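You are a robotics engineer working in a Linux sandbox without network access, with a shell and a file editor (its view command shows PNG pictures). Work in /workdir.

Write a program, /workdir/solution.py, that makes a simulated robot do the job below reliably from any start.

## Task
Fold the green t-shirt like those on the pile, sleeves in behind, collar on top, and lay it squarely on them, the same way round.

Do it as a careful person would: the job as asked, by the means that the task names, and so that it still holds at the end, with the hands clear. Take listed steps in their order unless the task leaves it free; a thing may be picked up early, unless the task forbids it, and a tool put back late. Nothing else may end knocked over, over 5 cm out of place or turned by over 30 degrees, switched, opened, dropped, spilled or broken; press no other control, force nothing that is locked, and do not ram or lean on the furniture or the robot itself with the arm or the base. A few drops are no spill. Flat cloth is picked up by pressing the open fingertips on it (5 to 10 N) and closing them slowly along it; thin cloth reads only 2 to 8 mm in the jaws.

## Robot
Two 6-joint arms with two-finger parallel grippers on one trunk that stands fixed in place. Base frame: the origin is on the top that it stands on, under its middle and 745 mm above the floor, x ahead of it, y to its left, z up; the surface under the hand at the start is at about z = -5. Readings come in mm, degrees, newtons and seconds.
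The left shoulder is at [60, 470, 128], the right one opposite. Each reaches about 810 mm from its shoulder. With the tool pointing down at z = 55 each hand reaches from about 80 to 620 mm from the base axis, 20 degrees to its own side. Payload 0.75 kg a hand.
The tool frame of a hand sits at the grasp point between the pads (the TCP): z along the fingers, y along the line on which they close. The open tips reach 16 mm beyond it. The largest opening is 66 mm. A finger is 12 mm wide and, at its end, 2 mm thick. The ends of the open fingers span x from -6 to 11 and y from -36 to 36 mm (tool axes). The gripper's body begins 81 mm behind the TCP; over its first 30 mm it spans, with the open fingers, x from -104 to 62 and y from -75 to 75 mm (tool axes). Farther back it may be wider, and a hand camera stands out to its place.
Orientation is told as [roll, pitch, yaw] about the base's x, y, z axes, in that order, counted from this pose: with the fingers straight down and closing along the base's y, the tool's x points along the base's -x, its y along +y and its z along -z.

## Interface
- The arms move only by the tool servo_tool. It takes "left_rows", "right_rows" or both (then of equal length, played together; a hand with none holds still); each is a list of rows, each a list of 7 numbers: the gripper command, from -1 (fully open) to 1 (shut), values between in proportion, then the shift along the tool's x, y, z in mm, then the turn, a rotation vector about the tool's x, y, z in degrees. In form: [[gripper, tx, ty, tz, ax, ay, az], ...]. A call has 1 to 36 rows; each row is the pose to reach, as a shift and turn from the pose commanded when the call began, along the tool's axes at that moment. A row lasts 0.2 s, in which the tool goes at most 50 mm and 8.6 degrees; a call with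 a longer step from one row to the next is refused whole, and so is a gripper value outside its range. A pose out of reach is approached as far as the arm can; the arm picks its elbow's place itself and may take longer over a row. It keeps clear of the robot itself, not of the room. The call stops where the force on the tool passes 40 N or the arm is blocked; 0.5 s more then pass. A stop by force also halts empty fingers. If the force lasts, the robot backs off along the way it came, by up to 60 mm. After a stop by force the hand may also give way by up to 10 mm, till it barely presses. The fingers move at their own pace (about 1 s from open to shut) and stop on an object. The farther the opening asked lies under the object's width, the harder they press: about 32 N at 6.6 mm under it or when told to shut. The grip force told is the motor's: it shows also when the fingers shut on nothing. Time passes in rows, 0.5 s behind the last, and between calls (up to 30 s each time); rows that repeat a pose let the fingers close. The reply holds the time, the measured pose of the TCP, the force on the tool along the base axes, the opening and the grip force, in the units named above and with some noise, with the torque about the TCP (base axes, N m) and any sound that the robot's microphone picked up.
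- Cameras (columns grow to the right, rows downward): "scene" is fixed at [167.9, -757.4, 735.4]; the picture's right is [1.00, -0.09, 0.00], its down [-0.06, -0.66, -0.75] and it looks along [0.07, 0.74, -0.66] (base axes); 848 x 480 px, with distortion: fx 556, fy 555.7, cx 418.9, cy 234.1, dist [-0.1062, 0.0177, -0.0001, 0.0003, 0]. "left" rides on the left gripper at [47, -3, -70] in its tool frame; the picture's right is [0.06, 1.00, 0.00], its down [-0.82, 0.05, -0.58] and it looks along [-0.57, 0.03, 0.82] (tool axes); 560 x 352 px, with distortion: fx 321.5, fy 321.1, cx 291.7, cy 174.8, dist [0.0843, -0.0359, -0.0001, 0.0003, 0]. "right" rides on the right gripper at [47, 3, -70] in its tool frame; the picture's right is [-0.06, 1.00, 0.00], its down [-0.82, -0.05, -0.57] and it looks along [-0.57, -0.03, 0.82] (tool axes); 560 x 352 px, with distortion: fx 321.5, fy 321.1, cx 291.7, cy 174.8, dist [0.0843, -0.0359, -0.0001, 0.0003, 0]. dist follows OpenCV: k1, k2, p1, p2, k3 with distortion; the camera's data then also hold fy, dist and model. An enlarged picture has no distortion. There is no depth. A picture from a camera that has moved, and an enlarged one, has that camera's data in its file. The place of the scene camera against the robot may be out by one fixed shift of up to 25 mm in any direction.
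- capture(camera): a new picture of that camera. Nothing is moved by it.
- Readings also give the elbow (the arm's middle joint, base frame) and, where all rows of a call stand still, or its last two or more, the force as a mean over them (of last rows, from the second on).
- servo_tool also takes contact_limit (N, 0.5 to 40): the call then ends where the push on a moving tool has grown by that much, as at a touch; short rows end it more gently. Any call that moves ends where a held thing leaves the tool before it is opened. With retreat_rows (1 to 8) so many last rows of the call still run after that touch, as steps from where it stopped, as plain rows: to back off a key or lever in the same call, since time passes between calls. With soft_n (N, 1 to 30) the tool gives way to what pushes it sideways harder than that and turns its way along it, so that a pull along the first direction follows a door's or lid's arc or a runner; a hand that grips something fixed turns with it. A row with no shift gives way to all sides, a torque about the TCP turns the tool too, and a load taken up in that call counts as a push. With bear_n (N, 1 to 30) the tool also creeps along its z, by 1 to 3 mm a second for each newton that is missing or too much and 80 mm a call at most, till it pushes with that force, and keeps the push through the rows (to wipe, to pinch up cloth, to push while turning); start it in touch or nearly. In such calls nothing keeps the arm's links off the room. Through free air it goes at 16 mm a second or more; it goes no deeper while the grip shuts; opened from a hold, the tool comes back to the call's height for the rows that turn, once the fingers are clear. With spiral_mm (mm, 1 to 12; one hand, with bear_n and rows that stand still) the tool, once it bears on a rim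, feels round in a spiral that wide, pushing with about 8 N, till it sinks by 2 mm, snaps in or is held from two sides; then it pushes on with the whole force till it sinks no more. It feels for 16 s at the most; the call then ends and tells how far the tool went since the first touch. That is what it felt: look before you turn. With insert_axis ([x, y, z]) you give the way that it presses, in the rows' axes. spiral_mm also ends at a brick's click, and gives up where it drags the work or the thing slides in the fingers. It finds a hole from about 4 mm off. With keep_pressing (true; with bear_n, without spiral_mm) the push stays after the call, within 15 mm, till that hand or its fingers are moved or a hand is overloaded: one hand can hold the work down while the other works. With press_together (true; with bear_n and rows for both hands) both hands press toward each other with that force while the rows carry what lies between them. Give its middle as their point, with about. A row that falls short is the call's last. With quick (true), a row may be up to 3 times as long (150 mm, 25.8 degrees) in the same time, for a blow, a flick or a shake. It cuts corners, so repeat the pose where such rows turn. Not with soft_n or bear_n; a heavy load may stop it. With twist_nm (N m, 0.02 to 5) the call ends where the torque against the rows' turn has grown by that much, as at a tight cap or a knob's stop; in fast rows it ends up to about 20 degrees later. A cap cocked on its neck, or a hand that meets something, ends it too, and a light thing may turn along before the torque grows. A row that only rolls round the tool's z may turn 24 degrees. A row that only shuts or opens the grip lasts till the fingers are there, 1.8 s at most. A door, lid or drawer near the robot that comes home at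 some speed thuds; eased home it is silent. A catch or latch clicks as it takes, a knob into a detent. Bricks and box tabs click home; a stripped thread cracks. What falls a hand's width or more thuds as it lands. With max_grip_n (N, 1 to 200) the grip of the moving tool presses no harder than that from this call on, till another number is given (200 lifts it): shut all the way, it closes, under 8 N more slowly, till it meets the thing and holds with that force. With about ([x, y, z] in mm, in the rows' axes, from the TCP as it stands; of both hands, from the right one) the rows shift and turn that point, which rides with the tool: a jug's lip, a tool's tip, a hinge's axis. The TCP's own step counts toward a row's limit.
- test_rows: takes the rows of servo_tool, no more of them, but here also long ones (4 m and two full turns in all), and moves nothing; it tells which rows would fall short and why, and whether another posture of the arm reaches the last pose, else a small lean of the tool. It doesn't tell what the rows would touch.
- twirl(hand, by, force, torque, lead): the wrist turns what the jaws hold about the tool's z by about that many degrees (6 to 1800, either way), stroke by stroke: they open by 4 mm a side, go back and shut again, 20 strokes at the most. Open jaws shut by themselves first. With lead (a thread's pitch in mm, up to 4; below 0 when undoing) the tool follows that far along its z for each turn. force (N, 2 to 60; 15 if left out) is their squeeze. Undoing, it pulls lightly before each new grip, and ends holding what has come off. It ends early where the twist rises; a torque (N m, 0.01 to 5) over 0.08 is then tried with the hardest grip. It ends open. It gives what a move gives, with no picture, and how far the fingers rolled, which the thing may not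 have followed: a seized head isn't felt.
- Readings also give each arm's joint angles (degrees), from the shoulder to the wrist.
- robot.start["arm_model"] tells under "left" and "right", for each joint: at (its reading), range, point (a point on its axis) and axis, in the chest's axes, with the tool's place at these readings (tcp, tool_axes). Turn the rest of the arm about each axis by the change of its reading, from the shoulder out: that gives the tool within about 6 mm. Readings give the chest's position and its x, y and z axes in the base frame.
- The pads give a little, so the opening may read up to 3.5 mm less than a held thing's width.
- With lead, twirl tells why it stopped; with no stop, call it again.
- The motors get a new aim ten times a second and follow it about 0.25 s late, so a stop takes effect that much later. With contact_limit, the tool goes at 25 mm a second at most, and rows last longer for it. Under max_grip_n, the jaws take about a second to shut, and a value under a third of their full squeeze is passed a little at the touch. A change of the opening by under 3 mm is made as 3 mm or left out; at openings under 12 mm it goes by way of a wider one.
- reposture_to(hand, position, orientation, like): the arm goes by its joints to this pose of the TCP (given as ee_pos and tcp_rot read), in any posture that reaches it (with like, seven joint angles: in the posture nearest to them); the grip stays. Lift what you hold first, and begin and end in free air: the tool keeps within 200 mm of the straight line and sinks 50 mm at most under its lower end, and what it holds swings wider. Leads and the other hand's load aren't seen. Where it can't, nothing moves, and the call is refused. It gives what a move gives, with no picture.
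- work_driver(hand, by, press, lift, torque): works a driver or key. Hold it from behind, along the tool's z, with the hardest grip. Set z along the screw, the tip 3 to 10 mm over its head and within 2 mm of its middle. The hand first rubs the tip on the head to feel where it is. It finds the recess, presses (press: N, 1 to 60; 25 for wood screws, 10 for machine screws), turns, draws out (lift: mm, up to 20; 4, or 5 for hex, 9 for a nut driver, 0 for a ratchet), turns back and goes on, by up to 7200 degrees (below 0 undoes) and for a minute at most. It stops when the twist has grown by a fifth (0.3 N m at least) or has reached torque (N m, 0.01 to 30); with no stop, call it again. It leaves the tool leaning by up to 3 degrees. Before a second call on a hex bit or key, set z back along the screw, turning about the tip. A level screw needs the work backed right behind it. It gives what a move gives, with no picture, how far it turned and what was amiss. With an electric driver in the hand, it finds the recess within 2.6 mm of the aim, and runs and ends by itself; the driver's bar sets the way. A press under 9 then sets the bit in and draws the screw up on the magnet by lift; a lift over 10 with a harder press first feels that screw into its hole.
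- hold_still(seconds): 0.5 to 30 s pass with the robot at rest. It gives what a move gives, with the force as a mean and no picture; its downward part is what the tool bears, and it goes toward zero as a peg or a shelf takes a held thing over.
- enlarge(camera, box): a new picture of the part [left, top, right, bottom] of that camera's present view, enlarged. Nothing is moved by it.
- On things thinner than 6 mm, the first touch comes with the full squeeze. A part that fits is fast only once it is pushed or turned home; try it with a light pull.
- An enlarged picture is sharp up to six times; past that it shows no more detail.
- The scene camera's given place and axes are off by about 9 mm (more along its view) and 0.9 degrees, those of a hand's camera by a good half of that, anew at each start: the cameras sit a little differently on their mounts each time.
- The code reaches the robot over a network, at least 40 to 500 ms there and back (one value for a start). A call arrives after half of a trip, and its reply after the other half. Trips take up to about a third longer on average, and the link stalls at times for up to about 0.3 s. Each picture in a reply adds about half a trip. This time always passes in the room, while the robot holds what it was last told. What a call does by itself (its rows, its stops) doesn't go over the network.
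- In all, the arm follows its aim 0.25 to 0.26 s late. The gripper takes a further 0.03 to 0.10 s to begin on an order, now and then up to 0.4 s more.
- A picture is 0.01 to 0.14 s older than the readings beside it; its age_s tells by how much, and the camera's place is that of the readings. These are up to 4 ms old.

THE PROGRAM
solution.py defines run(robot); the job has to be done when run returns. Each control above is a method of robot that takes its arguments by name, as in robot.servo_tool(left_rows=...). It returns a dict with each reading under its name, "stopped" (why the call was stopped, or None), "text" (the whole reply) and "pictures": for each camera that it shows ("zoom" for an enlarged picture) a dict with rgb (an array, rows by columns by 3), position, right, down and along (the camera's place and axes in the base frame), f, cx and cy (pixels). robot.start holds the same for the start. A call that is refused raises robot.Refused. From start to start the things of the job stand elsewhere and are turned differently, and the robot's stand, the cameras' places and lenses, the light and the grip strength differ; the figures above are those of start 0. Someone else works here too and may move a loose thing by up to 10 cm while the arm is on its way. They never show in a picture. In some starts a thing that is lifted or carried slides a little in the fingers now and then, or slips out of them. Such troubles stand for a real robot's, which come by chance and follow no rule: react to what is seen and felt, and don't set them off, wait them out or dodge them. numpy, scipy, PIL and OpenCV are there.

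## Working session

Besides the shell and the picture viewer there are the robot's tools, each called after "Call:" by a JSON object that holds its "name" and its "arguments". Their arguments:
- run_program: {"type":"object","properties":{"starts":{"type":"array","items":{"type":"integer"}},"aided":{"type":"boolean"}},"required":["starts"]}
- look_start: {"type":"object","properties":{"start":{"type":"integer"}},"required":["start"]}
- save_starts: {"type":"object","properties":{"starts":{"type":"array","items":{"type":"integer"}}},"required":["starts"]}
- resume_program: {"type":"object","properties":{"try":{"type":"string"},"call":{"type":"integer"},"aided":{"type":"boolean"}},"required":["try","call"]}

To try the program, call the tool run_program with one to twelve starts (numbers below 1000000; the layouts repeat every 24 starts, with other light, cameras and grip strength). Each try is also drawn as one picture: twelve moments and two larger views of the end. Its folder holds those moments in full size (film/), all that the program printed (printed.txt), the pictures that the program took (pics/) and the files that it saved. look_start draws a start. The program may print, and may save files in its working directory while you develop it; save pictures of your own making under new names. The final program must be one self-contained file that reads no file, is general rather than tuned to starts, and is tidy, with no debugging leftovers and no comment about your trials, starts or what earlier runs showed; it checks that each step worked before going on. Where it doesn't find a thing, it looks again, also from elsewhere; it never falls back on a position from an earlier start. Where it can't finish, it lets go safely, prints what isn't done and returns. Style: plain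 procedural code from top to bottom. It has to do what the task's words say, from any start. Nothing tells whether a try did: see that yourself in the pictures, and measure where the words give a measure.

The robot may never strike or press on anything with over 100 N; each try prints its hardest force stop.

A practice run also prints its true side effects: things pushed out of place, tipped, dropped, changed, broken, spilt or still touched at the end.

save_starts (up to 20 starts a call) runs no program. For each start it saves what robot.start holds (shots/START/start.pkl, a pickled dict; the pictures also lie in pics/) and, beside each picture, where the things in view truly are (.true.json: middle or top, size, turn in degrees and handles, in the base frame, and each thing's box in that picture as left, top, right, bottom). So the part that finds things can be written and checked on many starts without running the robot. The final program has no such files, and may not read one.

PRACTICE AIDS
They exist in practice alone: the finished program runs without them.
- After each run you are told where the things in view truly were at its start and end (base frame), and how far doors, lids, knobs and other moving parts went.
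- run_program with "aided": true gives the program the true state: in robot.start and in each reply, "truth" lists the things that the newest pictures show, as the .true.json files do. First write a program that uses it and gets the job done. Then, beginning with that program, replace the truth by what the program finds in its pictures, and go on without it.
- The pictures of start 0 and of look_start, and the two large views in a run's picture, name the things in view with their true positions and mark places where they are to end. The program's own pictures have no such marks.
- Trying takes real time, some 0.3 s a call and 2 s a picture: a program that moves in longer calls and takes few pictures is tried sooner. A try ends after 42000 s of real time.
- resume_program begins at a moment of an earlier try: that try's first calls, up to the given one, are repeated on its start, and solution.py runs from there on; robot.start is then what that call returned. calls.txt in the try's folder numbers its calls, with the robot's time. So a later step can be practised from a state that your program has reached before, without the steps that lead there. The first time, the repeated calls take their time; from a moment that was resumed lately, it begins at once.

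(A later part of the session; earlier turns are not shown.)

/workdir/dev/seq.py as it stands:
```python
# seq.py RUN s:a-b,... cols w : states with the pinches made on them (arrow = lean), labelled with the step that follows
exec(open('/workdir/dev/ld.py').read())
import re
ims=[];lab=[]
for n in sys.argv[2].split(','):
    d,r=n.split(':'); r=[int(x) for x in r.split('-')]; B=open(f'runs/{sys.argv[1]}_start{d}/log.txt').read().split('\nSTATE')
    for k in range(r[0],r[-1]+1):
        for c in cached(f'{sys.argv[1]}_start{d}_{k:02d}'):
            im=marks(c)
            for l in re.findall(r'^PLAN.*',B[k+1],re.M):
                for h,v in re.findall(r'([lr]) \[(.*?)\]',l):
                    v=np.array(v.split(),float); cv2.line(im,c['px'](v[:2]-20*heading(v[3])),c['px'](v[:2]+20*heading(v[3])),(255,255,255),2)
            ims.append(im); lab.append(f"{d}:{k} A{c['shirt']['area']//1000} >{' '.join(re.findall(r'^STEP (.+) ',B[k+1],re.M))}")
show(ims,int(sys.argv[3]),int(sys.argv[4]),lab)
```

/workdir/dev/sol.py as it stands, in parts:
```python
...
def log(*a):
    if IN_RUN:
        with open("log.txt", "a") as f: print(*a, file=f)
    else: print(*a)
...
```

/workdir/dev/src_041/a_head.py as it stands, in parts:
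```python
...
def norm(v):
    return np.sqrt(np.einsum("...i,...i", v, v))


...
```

```bash
cd /workdir; for s in 48 54 64 65; do echo == $s; awk '/^STEP/{n++} n==1&&!/^ +q /{print} /^RESULT/{exit}' runs/041_start$s/log.txt | tr -s ' ' | cut -c1-170 | sed -n 3,9p; done; echo; awk '/^STEP onto/{f=1} f{print} /^RESULT/{f=0}' runs/041_start58/log.txt | tr -s ' ' | cut -c1-230 | sed -n 6,22p
```

```text
== 48
PLAN l [144.7 188.1 3.5 85.4 0. 0. ] -> [380. -80. 12. -90. 0. -20.]
 #95 go_to t=160.4 l [147.2 187.9 89. ] err [ 0.6 -0.7 -1.2] F [0.9, -0.4, 2.0] w 40.0 g 0.1 real 12
 #96 play t=161.8 l [147.2 187.9 16.4] err [ 2.3 -4.6 7.1] F [-0.3, 3.9, 19.5] w 39.2 g 0.1 real 34
 #97 pinch t=163.6 l [147.2 187.9 20.9] err [ 0.8 -3.2 2.3] F [0.3, -1.7, 4.9] w 0.0 g 25.7 real 67
 #98 play t=165.1 l [147.2 187.9 20.9] err [ 0.5 -2.2 1.9] F [0.0, 1.3, 5.7] w 65.2 g 0.0 real 64
 #99 play t=166.1 l [147.2 187.9 90.9] err [-0.8 -0.7 -3.2] F [0.1, 0.8, -2.4] w 65.2 g 0.0 real 37
 #100 go_to t=167.6 l [106.1 319.9 264.9] err [-0. -2.6 1.7] F [-1.0, 0.1, -3.5] w 65.2 g 0.0 real 13
== 54
PLAN l [ 69.9 328. 4.9 14.5 -2.5 9.7] -> [180. -80. 12. 175. -0.9 -10. ]
 #98 go_to t=193.2 l [ 71.2 322.9 91.5] err [ 0.2 0.4 -0.8] F [0.2, 0.0, 1.9] w 40.0 g 0.0 real 14
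 #99 play t=194.7 l [ 71.2 322.9 20.2] err [0.5 0.6 0.8] F [0.3, -1.0, 4.8] w 40.0 g 0.0 real 23
 #100 pinch t=200.5 l [ 71.2 322.9 19.7] err [-0.7 -0.6 0.5] F [-2.2, -1.0, 7.2] w 0.5 g 1.7 real 264
 #101 play t=202.2 l [ 71.2 322.9 19.7] err [ 0.5 1. -0.1] F [3.1, 0.3, 9.2] w 65.3 g 0.1 real 62
 #102 play t=203.3 l [ 72.5 317.9 89.3] err [ 0.3 -0.7 -2.6] F [-1.2, 0.7, -3.2] w 65.9 g 0.1 real 36
 #103 go_to t=204.9 l [ 77.6 314.9 263. ] err [1.7 3. 0.5] F [1.2, 1.3, -4.7] w 65.9 g 0.0 real 10
== 64
PLAN l [ 4.1 273.2 4.9 -67.8 -9.3 -3.8] -> [ 220. -100. 12. 70. 9.4 -3.4]
 #96 go_to t=178.1 l [ 14.7 219.6 144.1] err [-0.2 -0.8 0. ] F [0.7, -3.9, 0.9] w 39.9 g 0.0 real 15
 #97 go_to t=179.9 l [ 4.3 273.3 82.9] err [ 0.9 -0.3 -1.4] F [-0.6, -3.8, 1.9] w 39.9 g 0.0 real 2
 #98 play t=181.4 l [ 4.3 273.3 11.1] err [-1. -4.8 5.5] F [1.9, 4.2, 23.6] w 39.5 g 0.1 real 33
 #99 pinch t=183.3 l [ 4.3 273.3 14.8] err [-0.8 -3.3 2.1] F [0.9, -1.3, 2.9] w 0.0 g 26.1 real 77
 #100 play t=185.0 l [ 4.3 273.3 14.8] err [-0.9 -1.3 1.6] F [-0.8, -0.2, 4.2] w 65.7 g 0.1 real 63
 #101 play t=186.1 l [ 9.2 275.3 84.3] err [-0.5 -1.6 -1.3] F [-0.9, 0.2, -3.1] w 65.9 g 0.0 real 39
== 65
PLAN l [ 38.2 258.3 3.5 120.9 0. 0. ] -> [560. 260. 12. 20. 0. 0.]
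 #93 go_to t=173.4 l [ 40.4 259.6 82.4] err [-0.3 0.4 -0.7] F [0.0, -1.0, 1.8] w 40.0 g 0.0 real 13
 #94 play t=175.0 l [ 40.4 259.6 10.5] err [-0. -1.7 4.3] F [0.1, 3.2, 21.1] w 39.4 g 0.1 real 25
 #95 pinch t=180.9 l [ 40.4 259.6 13. ] err [-0.7 -0.2 1.8] F [-0.9, -0.8, 7.4] w 3.3 g 9.1 real 232
 #96 play t=185.0 l [ 88.2 95.1 529.8] err [0. 0. 0.] F [0.4, -1.5, 1.9] w 0.0 g 26.1 real 134
 >> ['stopped in row 14 (left hand): the held thing left the tool; the commanded pose is now the measured one']
 #97 play t=186.4 l [ 88.2 95.1 529.8] err [0.7 0.8 2.6] F [-2.0, 3.1, -7.8] w 65.5 g 0.0 real 46

 #223 go_to t=472.9 l [269. 187.6 105.8] err [-0.3 0.9 -2.6] F [-1.0, -0.3, 1.5] w 66.0 g 0.0 real 1
 #224 play t=474.4 r [143.7 59.9 27. ] err [0.1 0.3 2.4] F [-1.0, -3.3, 9.1] w 66.0 g 0.0 real 24
 #224 play t=474.4 l [269. 187.6 32.7] err [-0.5 1.4 0.5] F [-0.4, 1.8, 8.1] w 65.5 g 0.0 real 24
 #225 pinch t=478.3 r [155.1 71.2 9.5] err [12. 7.8 11.1] F [5.7, 9.8, 6.5] w 12.2 g 31.7 real 198
 #225 pinch t=478.3 l [255.2 173.9 9.7] err [-9.1 -7.9 6.8] F [-6.6, -1.8, 14.4] w 9.5 g 32.4 real 198
 #226 play t=485.4 r [ 165.2 -212.8 66.6] err [-2.2 10.5 6.7] F [-1.5, 14.1, 4.4] w 11.0 g 27.5 real 670
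 #226 play t=485.4 l [141.2 -77.2 67.3] err [-4. -9.4 8.4] F [0.2, -13.3, 2.0] w 8.5 g 28.6 real 670
 #227 play t=488.1 r [ 165.8 -212. 65.9] err [0. 0. 0.] F [0.8, 1.5, 2.0] w 26.0 g 0.1 real 235
 #227 play t=488.1 l [138. -93.7 82.3] err [0. 0. 0.] F [-0.4, -1.9, 0.4] w 26.2 g 0.2 real 235
 >> ["left hand out of reach, approached as far as the arm can: row 1 (row 1: the arm can't take that pose from this posture; short by 0.0 mm and 5.0 degrees)"]
 #228 play t=489.6 r [ 165.8 -212. 65.9] err [0.9 0.3 1.3] F [-0.2, 0.8, -2.2] w 65.8 g 0.0 real 61
 #228 play t=489.6 l [138. -93.7 82.3] err [ 4.8 16.7 -17.7] F [0.8, -8.2, -1.5] w 66.0 g 0.1 real 61
 #229 play t=490.7 r [ 172.8 -223.9 132.5] err [ 0.6 -1.1 -1.7] F [0.0, 0.3, -3.5] w 66.0 g 0.1 real 44
 #230 go_to t=491.7 r [ 173.4 -225. 130.8] err [ 0.1 -0.5 0.7] F [-1.6, -1.4, -0.2] w 66.0 g 0.1 real 34
 #231 go_to t=493.4 r [ 166.4 -358.4 263.3] err [-1.3 0. -0.1] F [-0.9, 0.8, -3.1] w 66.0 g 0.1 real 59
 #232 play t=494.5 l [135.9 -79.1 148.4] err [ 4.8 16.1 -15.6] F [-1.7, -0.3, -2.5] w 66.0 g 0.1 real 26
 #233 go_to t=495.5 l [140.7 -63. 132.8] err [-0.5 -0.2 0.5] F [-0.6, 3.6, -0.5] w 66.0 g 0.1 real 1
```

```bash
cd /workdir; export OMP_NUM_THREADS=1; python3 dev/seq.py 041 54:0-14,56:2-16,60:3-6 9 200
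```

```text
(no output)
```

View /workdir/v/m.png

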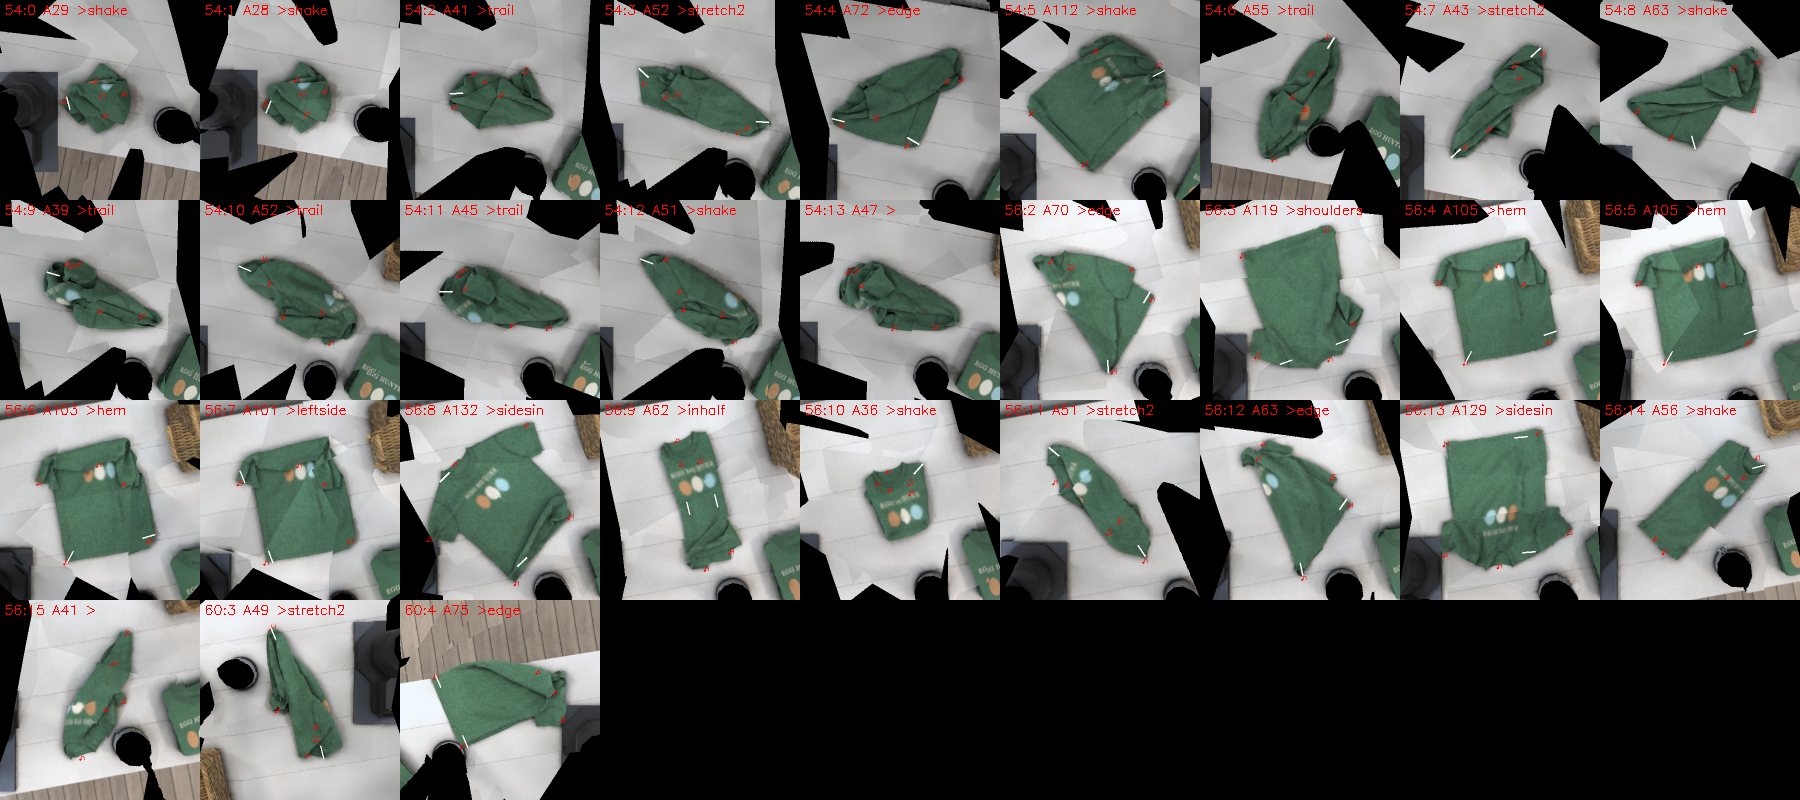

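```bash
cd /workdir; cat > dev/tens.py <<'E'
# tens.py RUN step : inward deflection and pull of both hands after the pinch and after the carry
import sys,glob,re,numpy as np
for d in sorted(glob.glob(f'/workdir/runs/{sys.argv[1]}_start*')):
    for b in open(d+'/log.txt').read().split('\nSTEP ')[1:]:
        if not re.match(sys.argv[2],b): continue
        L=re.findall(r'#(\d+) (\w+) t=\S+ ([lr]) \[(.*?)\] err \[(.*?)\] F \[(.*?)\] w (\S+) g (\S+)',b.split('RESULT')[0]); C={}
        for n,f,h,p,e,F,w,g in L: C.setdefault(n,{})[h]=(np.array(p.split(),float),np.array(e.split(),float),np.array(eval(F)),float(w))
        out=[]
        for n,c in C.items():
            if len(c)==2 and c['l'][3]<20:
                u=c['r'][0]-c['l'][0]; u/=np.linalg.norm(u); out.append(f"in {c['l'][1]@u:.0f},{-c['r'][1]@u:.0f} up {c['l'][1][2]:.0f},{c['r'][1][2]:.0f} F {c['l'][2]@u:.0f},{-c['r'][2]@u:.0f} w {c['l'][3]},{c['r'][3]}")
        print(d.split('start')[1],b.split()[0],' | '.join(out),'SHORT' if 'row 1 (' in b else '')
E
python3 dev/tens.py 041 'onto|inhalf|sidesin'; python3 dev/tens.py 041 'stretch|hem|shoul|edge|.*side ' | awk -F'F ' '{split($NF,a,/[, ]/); if (a[1]+a[2]>12) print}'; awk '/^STEP hem/{f=1} f&&/pinch|PLAN|>>/{print} /^RESULT/{f=0}' runs/041_start56/log.txt | tr -s ' ' | cut -c1-190;  awk '/^STEP edge/{f=1} f&&/pinch|PLAN|>>|twist/{print} /^RESULT/{f=0}' runs/041_start60/log.txt | tr -s ' ' | cut -c1-190
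```

```text
48 sidesin in 2,-2 up 3,5 F -1,0 w 3.2,4.0 | in -1,-1 up -1,-6 F -3,2 w 3.2,3.6 
48 inhalf in -0,2 up 3,5 F -1,-4 w 5.2,6.8 | in 1,-0 up -2,0 F -1,-4 w 4.4,4.4 
48 onto in 13,11 up 7,9 F 6,6 w 8.8,9.6 | in 13,5 up 6,5 F -1,6 w 7.6,8.8 
49 sidesin in -2,-0 up 2,5 F -1,-3 w 3.4,3.7 | in 1,1 up 0,-1 F 1,-3 w 3.2,3.6 
49 inhalf in 2,-1 up 3,4 F -1,-1 w 6.2,4.3 | in 1,-1 up -1,1 F -0,-6 w 6.2,4.0 
49 onto in 11,12 up 6,9 F 5,8 w 8.6,13.0 | in 13,9 up 4,5 F 7,3 w 8.0,11.8 SHORT
51 sidesin in 3,-1 up 5,3 F -1,0 w 3.1,3.6 | in -2,0 up 1,3 F 1,0 w 2.9,3.4 
51 sidesin  
51 sidesin  
56 sidesin in -1,0 up 3,5 F 1,-2 w 4.1,4.1 | in 0,0 up -8,-2 F -6,2 w 3.8,3.5 
56 inhalf in 3,3 up 3,5 F -0,1 w 8.1,4.6 | in -1,-0 up 2,-5 F 1,5 w 7.5,3.8 
56 sidesin in -4,1 up 5,5 F -4,-1 w 4.3,3.2 | in 1,9 up -0,-1 F 4,-1 w 3.8,3.2 | in 2,10 up 1,0 F 1,-0 w 3.8,3.2 
58 sidesin in -3,-1 up 4,5 F 1,-0 w 4.5,4.0 | in -1,0 up 0,-8 F 0,4 w 3.5,4.0 
58 inhalf in 2,2 up 3,4 F -0,-4 w 7.2,6.5 | in 0,-1 up -1,-0 F 1,-8 w 7.0,6.2 
58 onto in 12,14 up 7,11 F 6,11 w 9.5,12.2 | in 9,11 up 8,7 F 13,14 w 8.5,11.0 SHORT
59 sidesin in -2,1 up 2,4 F -1,-4 w 4.2,4.2 | in 0,1 up 0,1 F 1,1 w 3.8,3.8 
62 sidesin in 1,1 up 2,5 F -0,-0 w 3.1,4.2 | in -1,1 up -0,-0 F 2,1 w 2.4,3.8 
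62 inhalf in 1,4 up 3,4 F 0,2 w 4.2,4.8 | in -0,-0 up -1,-0 F 1,-7 w 4.0,4.3 
62 onto in 6,11 up 4,10 F 4,8 w 6.8,9.4 | in 8,6 up 4,4 F -5,7 w 6.1,8.2 
64 sidesin in -0,2 up 5,5 F 2,0 w 3.8,4.8 | in 0,-1 up -1,-5 F 6,3 w 3.8,4.2 
64 inhalf in 0,1 up 3,4 F -1,-2 w 7.6,5.0 | in 1,-1 up 2,-3 F 1,5 w 6.7,4.8 
64 onto in 10,15 up 10,9 F 7,10 w 8.8,9.2 | in 10,7 up 3,7 F 19,11 w 8.6,9.0 | in 10,8 up 4,6 F 19,10 w 8.6,8.8 SHORT
65 sidesin in -0,-5 up 5,6 F 7,-3 w 3.7,4.0 | in 0,-2 up -1,-10 F 9,4 w 3.7,3.7 
65 inhalf in 4,1 up 3,5 F -1,-2 w 6.3,5.0 | in 2,-3 up -2,-9 F 5,5 w 3.9,4.6 
65 onto in 12,9 up 12,8 F 8,11 w 13.0,8.8 | in 11,6 up 9,1 F 2,10 w 12.3,8.0 
70 sidesin in -4,1 up 4,5 F -3,-4 w 4.1,4.4 | in -0,-3 up -2,-3 F 1,4 w 3.7,3.7 
70 inhalf in -2,1 up 4,3 F 0,0 w 4.8,4.8 | in 1,1 up -4,0 F -1,-4 w 4.1,4.8 
70 onto in 14,14 up 8,9 F 7,6 w 11.6,8.2 | in 8,12 up 8,2 F 12,9 w 10.5,7.5 
51 rightside  
56 hem  
56 hem  
56 hem  
60 edge in 9,3 up 5,4 F 3,2 w 4.4,3.1 | in 48,9 up -7,4 F 6,9 w 4.1,3.1 
PLAN l [233.1 -26.3 4.1 107.1 -9.6 -2.9] -> [519.2 84.4 12. 227.1 2.9 -26.3] r [155.7 235.7 9.2 152.1 18.7 35.4] -> [ 320.8 -124.4 12. 272.1 -4.6 -20.2]
PLAN l [237.3 -26.4 4.1 -72.4 -9.5 -3. ] -> [517.8 85.7 12. 47.6 5.2 -16.5] r [157.1 232.8 9.2 152.6 18.4 35.5] -> [ 322.2 -125.7 12. 272.6 -4.5 -20.2]
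PLAN l [222.1 -20.5 4.1 -75. -9.7 -2.6] -> [522.1 59.9 12. 45. 1.9 -26.4] r [157.5 231.4 9.2 150. 20. 34.6] -> [ 317.9 -139.9 12. 270. -5.4 20. ]
twist 54.99999999999999 score -116.36597125611137 min 34 LAG 0.0
PLAN r [ 53.6 -53.7 4.7 23.3 -7.9 18.4] -> [ 156.2 -255.1 12. 23.3 -7.9 18.4] l [245.6 31.8 4.3 23.3 4. -9.2] -> [ 403.8 -144.9 12. 23.3 11.9 -27.5]
 #183 pinch t=353.0 r [ 56.7 -60.9 5.3] err [1.8 3.7 3.7] F [2.2, 1.0, 7.1] w 3.1 g 33.7 real 244
 #183 pinch t=353.0 l [245.5 32.1 5.6] err [-7.3 -5.1 5. ] F [-5.1, 3.0, 13.0] w 4.4 g 11.6 real 244
```

```bash
cd /workdir; cat src/g_shirt.py
```

```text
# ---------------------------------------------------------------- seeing the shirt

BULK = 1.5e6  # the shirt's area times its thickness, however it is folded


def look_at(place, shift=(0, 0), height=500):
    """A list with a picture from over a place, by whichever hand gets there."""
    for hand in sorted(HANDS, key=lambda hand: norm(place - SHOULDER[hand][:2])):
        tuck(OTHER[hand])
        pictures = look_from(hand, above(place + shift, height), above(place), np.copysign(150, arm[hand]["q"][5]))
        if pictures:
            return pictures
    return []


def outline_of(mask):
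    contours = cv2.findContours(mask.astype(np.uint8), cv2.RETR_EXTERNAL, cv2.CHAIN_APPROX_NONE)[0]
    return max(contours, key=len)[:, 0, ::-1] * CELL - EXTENT


def cloth_pixels(picture):
    """One where a picture shows green cloth or its print, zero elsewhere, and a half where it is too dark to tell."""
    green = ndimage.binary_fill_holes(greenness(picture["rgb"]) > 0.15)
    light = cv2.GaussianBlur(picture["rgb"][..., 0], (0, 0), 0.8)
    return np.maximum(green, 0.49 * (light < 0.25 * np.percentile(light, 90))).astype(np.float32)


def from_above(pictures, height):
    """Cloth and colours on a level, each cell as it shows from most nearly overhead, and how often it shows."""
    total, weights, count = 0, 1e-12, 0
    for picture in pictures:
        if height not in picture:
            layers, shown = on_map(picture, np.dstack([np.uint8(255 * cloth_pixels(picture)), picture["rgb"]]), above(GRID, height))
            eye = camera_pose(picture)[0]
            picture[height] = layers, (shown / (1 + (norm(GRID - eye[:2]) / (0.2 * eye[2])) ** 2) ** 4).astype(np.float32)
        layers, weight = picture[height]
        total, weights, count = total + layers * weight[..., None], weights + weight, count + (weight > 0)
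    layers = total / weights[..., None]
    return layers[..., 0] > 127, layers[..., 1:], count


def print_pose(printed, colours):
    """The middle of the three eggs on the shirt and the way to its collar, or None if they do not all show."""
    depth, eggs = cv2.GaussianBlur(distance_to(~printed), (0, 0), 2), []
    for _ in range(3):
        if depth.max() < 6:
            return None
        distance = norm(GRID - GRID.reshape(-1, 2)[depth.argmax()])
        egg = printed & (distance < 20)
        red, _, blue = colours[egg].mean(axis=0)
        eggs.append((blue / red, *GRID[egg].mean(axis=0)))
        depth[distance < 28] = 0
    orange, white, blue = np.array(sorted(eggs))[:, 1:]
    if 60 < norm(blue - orange) < 100 and norm(orange + blue - 2 * white) < 22:
        return white, bearing(blue - orange) + 90
    return None


def shirt_in(pictures, where, height=4):
    """The shirt as some pictures show it in a part of the map, or None, and how many of them show each cell."""
    cloth, colours, count = from_above(pictures, height)
    cloth = without_specks(cloth & where, 3)
    main, rest = largest_part(cloth), without_specks(cloth & largest_part(distance_to(cloth) < 22), 20)
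    parted_by_print = (rest & ~main).any()
    mask = ndimage.binary_fill_holes(largest_part(~without_specks(~(main | rest), 36 if parted_by_print else 5)))
    if mask.sum() * CELL ** 2 < 12000:
        return None, count
    inner = distance_to(~mask) > 6
    printed = inner & (colours[..., 0] > 1.45 * np.median(colours[inner, 0]))
    return {"mask": mask, "outline": outline_of(mask), "middle": GRID[mask].mean(axis=0), "outside": distance_to(mask),
            "area": mask.sum() * CELL ** 2, "print": GRID[printed], "eggs": print_pose(printed, colours), "light": colours[..., 1],
            "room": distance_to(~where)}, count


def see_shirt(near):
    """Look at the shirt from several places, till all of its outline has shown twice. None if it is not on the table."""
    pictures, target, shirt, first = [], near, None, DICE.uniform(0, 360)
    for k in range(9):
        pictures += look_at(target, 70 * heading(first + 137 * k), 520 - 40 * (k % 3))
        if not pictures:
            continue
        shirt, count = shirt_in(pictures, free_top())
        missing = world["top"] & ((shirt["outside"] < 12) & (count < 2) if shirt else (norm(GRID) < 650) & (count == 0))
        if shirt and k >= 2 and missing.sum() * CELL ** 2 < 300 * (k - 1):
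            break
        target = GRID[largest_part(missing)].mean(axis=0) if missing.any() else shirt["middle"] if shirt else near
    if shirt and shirt["area"] < 80000:
        shirt = shirt_in(pictures, free_top(), round(BULK / shirt["area"] / 2))[0]
    if shirt: save_state("shirt", shirt=dict(shirt, pictures=pictures, outside=None, light=None, room=None))  #DBG
    return shirt


def see_pile(corners):
    """Pictures from over some corners of the pile."""
    return [picture for corner in corners
            for picture in look_at(world["pile"][0], placed(0.42 * PILE_SIZE * corner, 0, world["pile"][1]), 400)]


def pile_is_bare():
    """Whether the pile's own print shows. If it does, note where the pile lies now."""
    views = []
    for corners in ([(1, 1), (-1, -1)], [(-1, 1), (0, 0), (1, -1)]):
        views += prints_near(see_pile(corners), placed((-EGGS_BELOW_MIDDLE, 0), *world["pile"]), 135)
        if len(views) > 1:
            places = np.array([[back_project(picture, eggs, height) for picture, eggs in views] for height in range(130)])
            eggs = places[places.std(axis=1).sum(axis=(1, 2)).argmin()].mean(axis=0)
            log("PILE", eggs[:, 2].mean() - world["table"], eggs[:, :2].mean(axis=0) - placed((-EGGS_BELOW_MIDDLE, 0), *world["pile"]))  #DBG
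            if abs(eggs[0, 2] - world["table"] - EGG_HEIGHT) < 7:
                set_pile(eggs)
                return True
    return False


# ---------------------------------------------------------------- the shirt's pattern
# In the pattern x runs from the hem to the collar. A fold is (bearing, distance): what lies beyond that line is
# turned over. A lie is [x, y, angle] of the pattern on the table, followed by its folds.

HEM, ARMPIT, CUFF, SLEEVE_TIP, SEAM, NECK, COLLAR = HALF_PATTERN = np.array(
    [[0, 158], [243, 158], [234, 197], [315, 237], [378, 147], [411, 67], [426, 52]], float)
MIRROR = np.array([1, -1])
PATTERN = np.vstack([HALF_PATTERN, [417, 0], HALF_PATTERN[::-1] * MIRROR])
BODY = PATTERN[np.abs(PATTERN[:, 1]) <= HEM[1]]
SHOULDERS = (NECK + SEAM) / 2 * np.array([(1, 1), MIRROR])
EGGS = np.array([263.0, 0.0])
PRINT = EGGS + ([[x, y] for x in (-15, 0, 15) for y in (-41, 0, 41)] + [[50, y] for y in (-55, -20, 20, 55)])
BEND = 14.0  # the length of cloth that a fold takes up
SIDE_FOLD = np.array([(16, 84), (388, 76)], float)  # the pinches for a side's fold
TOP_LENGTH = 228.0  # from the points of the collar to the last fold


def turned_over(points, fold):
    out = heading(fold[0])
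    beyond = np.maximum(points @ out - fold[1], 0)[..., None]
    return points - (2 * beyond - np.minimum(beyond, BEND)) * out


def on_table(points, lie):
    """Where points of the pattern have got to."""
    for fold in lie[3:].reshape(-1, 2):
        points = turned_over(points, fold)
    return placed(points, lie[:2], lie[2])


def cut(polygon, beyond):
    """The part of a polygon in which a linear measure, given at its corners, is above zero."""
    corners = []
    for i in range(len(polygon)):
        if (beyond[i - 1] > 0) != (beyond[i] > 0):
            corners.append(polygon[i] + (polygon[i - 1] - polygon[i]) * beyond[i] / (beyond[i] - beyond[i - 1]))
        if beyond[i] > 0:
            corners.append(polygon[i])
    return np.reshape(corners, (-1, 2))


def layers_of(lie, pattern=PATTERN):
    """The flat pieces between the folds, as polygons on the table."""
    layers = [pattern]
    for fold in lie[3:].reshape(-1, 2):
        pieces = [cut(layer, side * (layer @ heading(fold[0]) - fold[1] - bend))
                  for side, bend in ((-1, 0), (1, BEND)) for layer in layers]
        layers = [turned_over(piece, fold) for piece in pieces if len(piece)]
    return [placed(layer, lie[:2], lie[2]).astype(np.float32) for layer in layers]


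def inside(polygon, points):
    return np.array([cv2.pointPolygonTest(polygon, point, True) for point in np.reshape(points, (-1, 2)).tolist()])


def rim_of(polygon, step):
    return np.vstack([np.linspace(a, b, int(norm(b - a) / step) + 1, endpoint=False)
                      for a, b in zip(polygon, np.roll(polygon, -1, axis=0))])


def refined(shirt, lie, sleeves=1.0):
    """The lie near a given one that fits the shirt's outline best, and by how much it misses on average.

    Cloth that is missing from the sleeves counts with the weight given, and cloth beyond the bare table very little.
    """
    outline, rim = shirt["outline"][::len(shirt["outline"]) // 90], rim_of(PATTERN, 35)
    outline, outside = outline[at(shirt["room"], outline) > 6], np.minimum(shirt["outside"], shirt["room"] + shirt["outside"] / 8)
    weights = np.where(np.abs(rim[:, 1]) > HEM[1], sleeves, 1.0)

    def misfit(x):
        whole, body = (np.max([inside(layer, outline) for layer in layers_of(x, part)], axis=0) for part in (PATTERN, BODY))
        beyond = ndimage.map_coordinates(outside, (on_table(rim, x).T + EXTENT) / CELL, float, order=1)
        return np.r_[sleeves * whole + (1 - sleeves) * np.clip(0, body, whole), weights * beyond, 0.01 * (x - lie)]

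    fit = least_squares(lambda x: misfit(lie + x - 1000), np.full(len(lie), 1000.0), diff_step=2e-4, loss="soft_l1",
                        f_scale=4, max_nfev=25, ftol=1e-3)
    return lie + fit.x - 1000, np.abs(fit.fun[:-len(lie)]).sum() / len(outline)


def profile(points, middle):
    """How far points reach from a middle in 72 directions."""
    return ((points - middle) @ np.array([heading(angle) for angle in range(0, 360, 5)]).T).max(axis=0)


def fit_one_fold(shirt):
    """The lie with one fold that explains the shirt's outline best, and by how much it misses."""
    def middle(points):
        moments = cv2.moments(cv2.convexHull(points.astype(np.float32)))
        return np.array([moments["m10"], moments["m01"]]) / moments["m00"]

    seen, guesses = profile(shirt["outline"], middle(shirt["outline"])), []
    for angle, depth in itertools.product(range(0, 360, 10), range(0, 260, 25)):
        fold = [angle, (PATTERN @ heading(angle)).max() - depth]
        corners = np.vstack(layers_of(np.r_[0, 0, 0, fold]))
        own = profile(corners, middle(corners))
        errors = [norm(np.roll(own, k) - seen) for k in range(72)]
        turn = 5 * np.argmin(errors)
        guesses.append((min(errors), np.r_[placed(-middle(corners), middle(shirt["outline"]), turn), turn, fold]))
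    tried = []
    for _, lie in sorted(guesses, key=lambda guess: guess[0]):
        if len(tried) < 14 and all(np.abs(wrap(lie[2:4] - other[2:4])).max() > 22 for other in tried):
            tried.append(lie)
    return min((refined(shirt, lie) for lie in tried), key=lambda fit: fit[1])


def lies_flat(shirt):
    """Whether the print shows and the cloth fills the shirt's body round it, as far as that is over the bare table."""
    if not shirt["eggs"]:
        return False
    body = placed(np.mgrid[0:SEAM[0]:5, -HEM[1]:HEM[1]:5].T.reshape(-1, 2) - EGGS, *shirt["eggs"])
    body = body[at(shirt["room"], body) > 4]
    DBG["flat"] = len(body), at(shirt["mask"], body).mean()  #DBG
    return at(shirt["mask"], body).mean() > 0.87


def recognise(shirt):
    """The lie, flat or with one fold, that explains the outline. None if there is none, or if the print tells it."""
    if shirt["area"] > 113000:
        if shirt["eggs"]:
            return None
        lie, miss = min((refined(shirt, np.r_[placed((-215, 0), shirt["middle"], turn), turn], 0.1)
                         for turn in range(0, 360, 45)), key=lambda fit: fit[1])
        log("FIT flat", lie, miss)  #DBG
        if miss < 14:
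            return lie
    if shirt["area"] > 78000:
        lie, miss = fit_one_fold(shirt)
        log("FIT", lie, miss)  #DBG
        if miss < 11:
            return lie
    return None


def corners_of(shirt):
    return cv2.approxPolyDP(cv2.convexHull(shirt["outline"].astype(np.float32)), 6, True)[:, 0].astype(float)


def find_hem(shirt):
    """The ends of the straight edge that looks most like the hem, or None."""
    found = []
    for ends in map(np.array, itertools.permutations(corners_of(shirt), 2)):
        length, edge = norm(ends[1] - ends[0]), np.linspace(*ends, 15)
        x, y = seen_from(shirt["outline"], edge[7], bearing(ends[1] - ends[0])).T
        bend = max(-y.min(), at(shirt["outside"], edge).max())
        if 235 < length < 335 and bend < 24:
            blunt = max(np.abs(x[y < 70]).max() - length / 2 - 10, 0)
            near_print = max(190 - np.median(norm(shirt["print"] - edge[7])), 0) if len(shirt["print"]) > 60 else 0
            found.append((abs(length - 305) / 2 + bend + blunt + near_print, ends))
    doubt, ends = min(found, key=lambda item: item[0], default=(np.inf, None))
    DBG["doubt"] = doubt  #DBG
    return ends if doubt < 50 else None


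def lies_face_up(shirt, lie):
    """Whether the front is uppermost in the part of the shirt that is not turned over."""
    spots = on_table(PRINT, lie)
    shows = np.array([(norm(shirt["print"] - spot) < 20).sum() > 12 for spot in spots])
    layers = layers_of(lie)
    if len(layers) == 1:
        return shows.mean() > 0.3
    light = np.log(shirt["light"] + 5).astype(np.float32)
    creases = cv2.dilate(cv2.morphologyEx(light, cv2.MORPH_BLACKHAT, np.ones((7, 7))), np.ones((11, 11)))
    turned = PRINT @ heading(lie[3]) > lie[4]
    scores = {}
    for top in (0, 1):
        rim = rim_of(layers[top], 8)
        rim = rim[inside(layers[1 - top], rim) > 20]
        open_to_view = (turned == top) | (inside(layers[top], spots) < 0)
        for up in (False, True):
            expected = open_to_view & (turned != up)
            scores[up, top] = (10 * np.median(at(creases, rim)) if len(rim) else 0) - (expected != shows).sum()
    log("face", scores)  #DBG
    return max(scores, key=scores.get)[0]
```

```bash
cd /workdir; export OMP_NUM_THREADS=1; for s in 56 51; do awk '/^STEP/{b=""} {b=b"\n"$0} /^RESULT False/{print b}' runs/041_start$s/log.txt | grep -v '^ *q ' | tr -s ' ' | cut -c1-150 | awk '/^STEP/{n=0} n++<8' | tail -17; done; grep -h -A0 -E '^(MEASURE|CHORD|STEP sides)' runs/041_start{51,56,59}/log.txt | tr -s ' ' | cut -c1-130;  python3 dev/seq.py 041 51:2-4,51:8-9,51:13-16,59:3-5,59:9-11,48:3-3,48:5-9,64:4-4,64:6-6,64:8-10,65:3-7,70:4-4,70:6-10 9 200
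```

```text
 #196 go_to t=389.9 l [122.4 330.5 261.2] err [3.8 0.8 1.1] F [2.1, -1.0, 1.4] w 65.8 g 0.0 real 2
STEP hem True
twist 70.0 score 31.184025072102408 min 39 LAG 0.0
PLAN l [237.3 -26.4 4.1 -72.4 -9.5 -3. ] -> [517.8 85.7 12. 47.6 5.2 -16.5] r [157.1 232.8 9.2 152.6 18.4 35.5] -> [ 322.2 -125.7 12. 272.6 -4.5 -20.2
 #210 go_to t=413.4 l [218.3 -34.3 173.3] err [-0.3 0.4 -0.6] F [0.3, -0.8, 3.3] w 39.7 g 0.0 real 8
 #211 go_to t=415.1 l [237.6 -26.3 81.8] err [ 0.4 2. -1.2] F [0.2, -1.4, 2.6] w 39.7 g 0.0 real 2
 #212 play t=416.5 l [237.6 -26.3 81.8] err [-0.1 3.9 -3. ] F [-2.3, 6.6, -0.3] w 65.8 g 0.1 real 2
 #212 play t=416.5 r [ 8. -327. 265.5] err [-0.9 -0.5 0.4] F [-1.0, -1.9, -3.8] w 65.8 g 0.1 real 2
 #213 play t=417.5 l [242.6 -24.7 151.3] err [ -2. 0.8 -13.1] F [0.4, 0.0, -2.7] w 65.8 g 0.0 real 1
STEP hem True
twist 70.00000000000001 score 27.364325011572802 min 40 LAG 0.0
PLAN l [222.1 -20.5 4.1 -75. -9.7 -2.6] -> [522.1 59.9 12. 45. 1.9 -26.4] r [157.5 231.4 9.2 150. 20. 34.6] -> [ 317.9 -139.9 12. 270. -5.4 20. ]
 #230 go_to t=447.8 l [222.4 -20.5 81.8] err [-2.8 3.1 -1.8] F [0.7, -0.2, 3.5] w 39.7 g 0.0 real 8
 #231 play t=449.2 l [222.4 -20.5 81.8] err [-3.8 2.7 -2.5] F [-1.6, 2.1, 2.0] w 65.8 g 0.1 real 2
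 #231 play t=449.2 r [ 125.3 -331.7 265.5] err [-1.8 -1.2 -3.1] F [1.0, 2.4, 1.2] w 65.8 g 0.1 real 2
 #232 play t=450.2 l [227.4 -19.1 151.3] err [-2.9 -1.6 -9.9] F [-0.3, 0.7, -2.5] w 65.8 g 0.1 real 1
 #233 go_to t=452.4 l [118.9 329. 261.2] err [ 2.8 -2.9 1.8] F [3.2, -1.6, 2.1] w 65.8 g 0.0 real 2
RESULT False
STEP sidesin True
twist 30.000000000000004 score -70.20228493617417 min 116 LAG 0.13
PLAN r [239.3 92.2 4.5 316. 7. 7.2] -> [ 284.3 -293.6 16. 186. 1. -9.9] l [ -24.9 -192.5 6.7 496. -20.9 -21.6] -> [235.7 93.6 16. 366. -3.1 29.8]
 #445 go_to t=957.4 r [ 78.9 -14.1 294.2] err [ 0.4 0. -1.1] F [-0.9, 0.1, 1.3] w 40.0 g 0.0 real 338
 #446 go_to t=960.6 r [235.6 88.4 81.2] err [ 2.1 2.2 -3. ] F [-3.8, -11.2, -1.5] w 40.0 g 0.1 real 41
 #447 play t=963.1 r [235.6 88.4 81.2] err [ 1.8 1.2 -3.2] F [-1.4, -4.6, -2.2] w 65.9 g 0.0 real 32
 #447 play t=963.1 l [ 7.3 327. 264. ] err [0.7 1.7 0.3] F [1.0, 0.6, -2.9] w 65.9 g 0.1 real 32
 #448 play t=964.2 r [232. 84.7 150.7] err [ 3.7 -1.4 -15.7] F [-0.6, 0.5, -3.1] w 65.9 g 0.0 real 16
STEP sidesin True
twist 30.000000000000004 score -69.98357082492146 min 130 LAG 0.13
PLAN r [235.7 89.8 4.5 316.5 6.9 7.3] -> [ 285.9 -292.1 16. 186.5 1.1 -9.9] l [ -24. -195.4 6.7 496.5 -20.7 -21.8] -> [234.1 92.1 16. 366.5 -3.4 29.8]
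 #467 go_to t=1019.5 r [232.1 86. 81.2] err [ 2.9 -1. 0.3] F [-3.2, -11.4, -1.5] w 40.0 g 0.2 real 333
 #468 play t=1022.2 r [232.1 86. 81.2] err [ 2.3 -1.9 0.1] F [-1.3, -5.2, -1.5] w 65.9 g 0.1 real 38
 #468 play t=1022.2 l [112.7 326.9 264.1] err [-1.2 1.6 -3.3] F [0.2, -0.8, 2.2] w 65.9 g 0.1 real 38
 #469 play t=1023.4 r [228.5 82.2 150.7] err [ 4.4 -0.2 -1.2] F [-2.6, -8.4, -3.8] w 65.9 g 0.1 real 16
 #470 go_to t=1025.8 r [ 100.6 -323. 263. ] err [-2.5 2.5 1.6] F [1.9, 1.9, 2.7] w 65.9 g 0.1 real 35
CHORD 1 -234.17480842526976 53.85438429240291 [-163.2 150. ]
CHORD -1 -264.5033700001808 70.08366341021903 [-163.2 150. ]
--
CHORD 1 -232.18814539496023 51.847259914882756 [-165.8 126.4]
CHORD -1 -264.80139360353604 66.30515685986951 [-165.8 126.4]
--
MEASURE -160 164 offset [-13.2 87.1] [128. 144. 163. 175. 191. 210. 292. 278. 239. 220. 205. 165.]
--
CHORD 1 -249.11088094176193 156.1133112182144 [ 86. 168.]
CHORD -1 -54.13534540756993 159.50226694161327 [ 86. 168.]
STEP sidesin True
--
MEASURE -261 171 offset [-16.4 -44.3] [189. 187. 188. 187. 188. 185. 184. 184. 185. 181. 177. 180.]
--
MEASURE -177 167 offset [-24.1 13.5] [155. 182. 207. 237. 263. 293. 395. 410. 420. 399. 373. 298.]
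CHORD 1 -67.24368522241927 136.23658917865316 [-157. 150.]
CHORD -1 -187.64991938453403 153.3653812507353 [-157. 150.]
--
CHORD 1 -189.5832827860937 149.73235639688482 [-158.4 150. ]
CHORD -1 -274.4510352002676 145.86782384030542 [-158.4 150. ]
STEP sidesin True
--
CHORD 1 -187.44171244532288 149.0258963234046 [-153.2 150. ]
CHORD -1 -269.6739075603913 148.00529037823406 [-153.2 150. ]
STEP sidesin True
--
CHORD 1 -188.92343503942692 147.555091604081 [-153.4 150. ]
CHORD -1 -270.94079130779187 146.72140084409855 [-153.4 150. ]
--
CHORD 1 -241.17267615386731 158.0687424668601 [-140.7 149. ]
CHORD -1 -222.96527211698032 147.5174675816599 [-140.7 149. ]
STEP sidesin True
--
MEASURE -263 159 offset [ 2.5 -10.3] [167. 161. 141. 143. 141. 142. 144. 152. 154. 156. 155. 158.]
--
MEASURE -63 160 offset [ 1.6 -3.7] [142. 147. 152. 156. 164. 164. 174. 176. 185. 188. 189. 183.]
--
CHORD 1 -257.2099231526155 143.32327920774208 [-145.4 167. ]
CHORD -1 -242.68125371141468 158.20758122631324 [-145.4 167. ]
STEP sidesin True
--
MEASURE -208 135 offset [33.9 16.4] [122. 164. 190. 220. 246. 272. 354. 424. 424. 390. 292. 142.]
--
CHORD 1 -247.98650989608964 151.02106156411892 [-150. 146.5]
CHORD -1 -200.71698358319708 153.38570009478025 [-150. 146.5]
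STEP sidesin True
```

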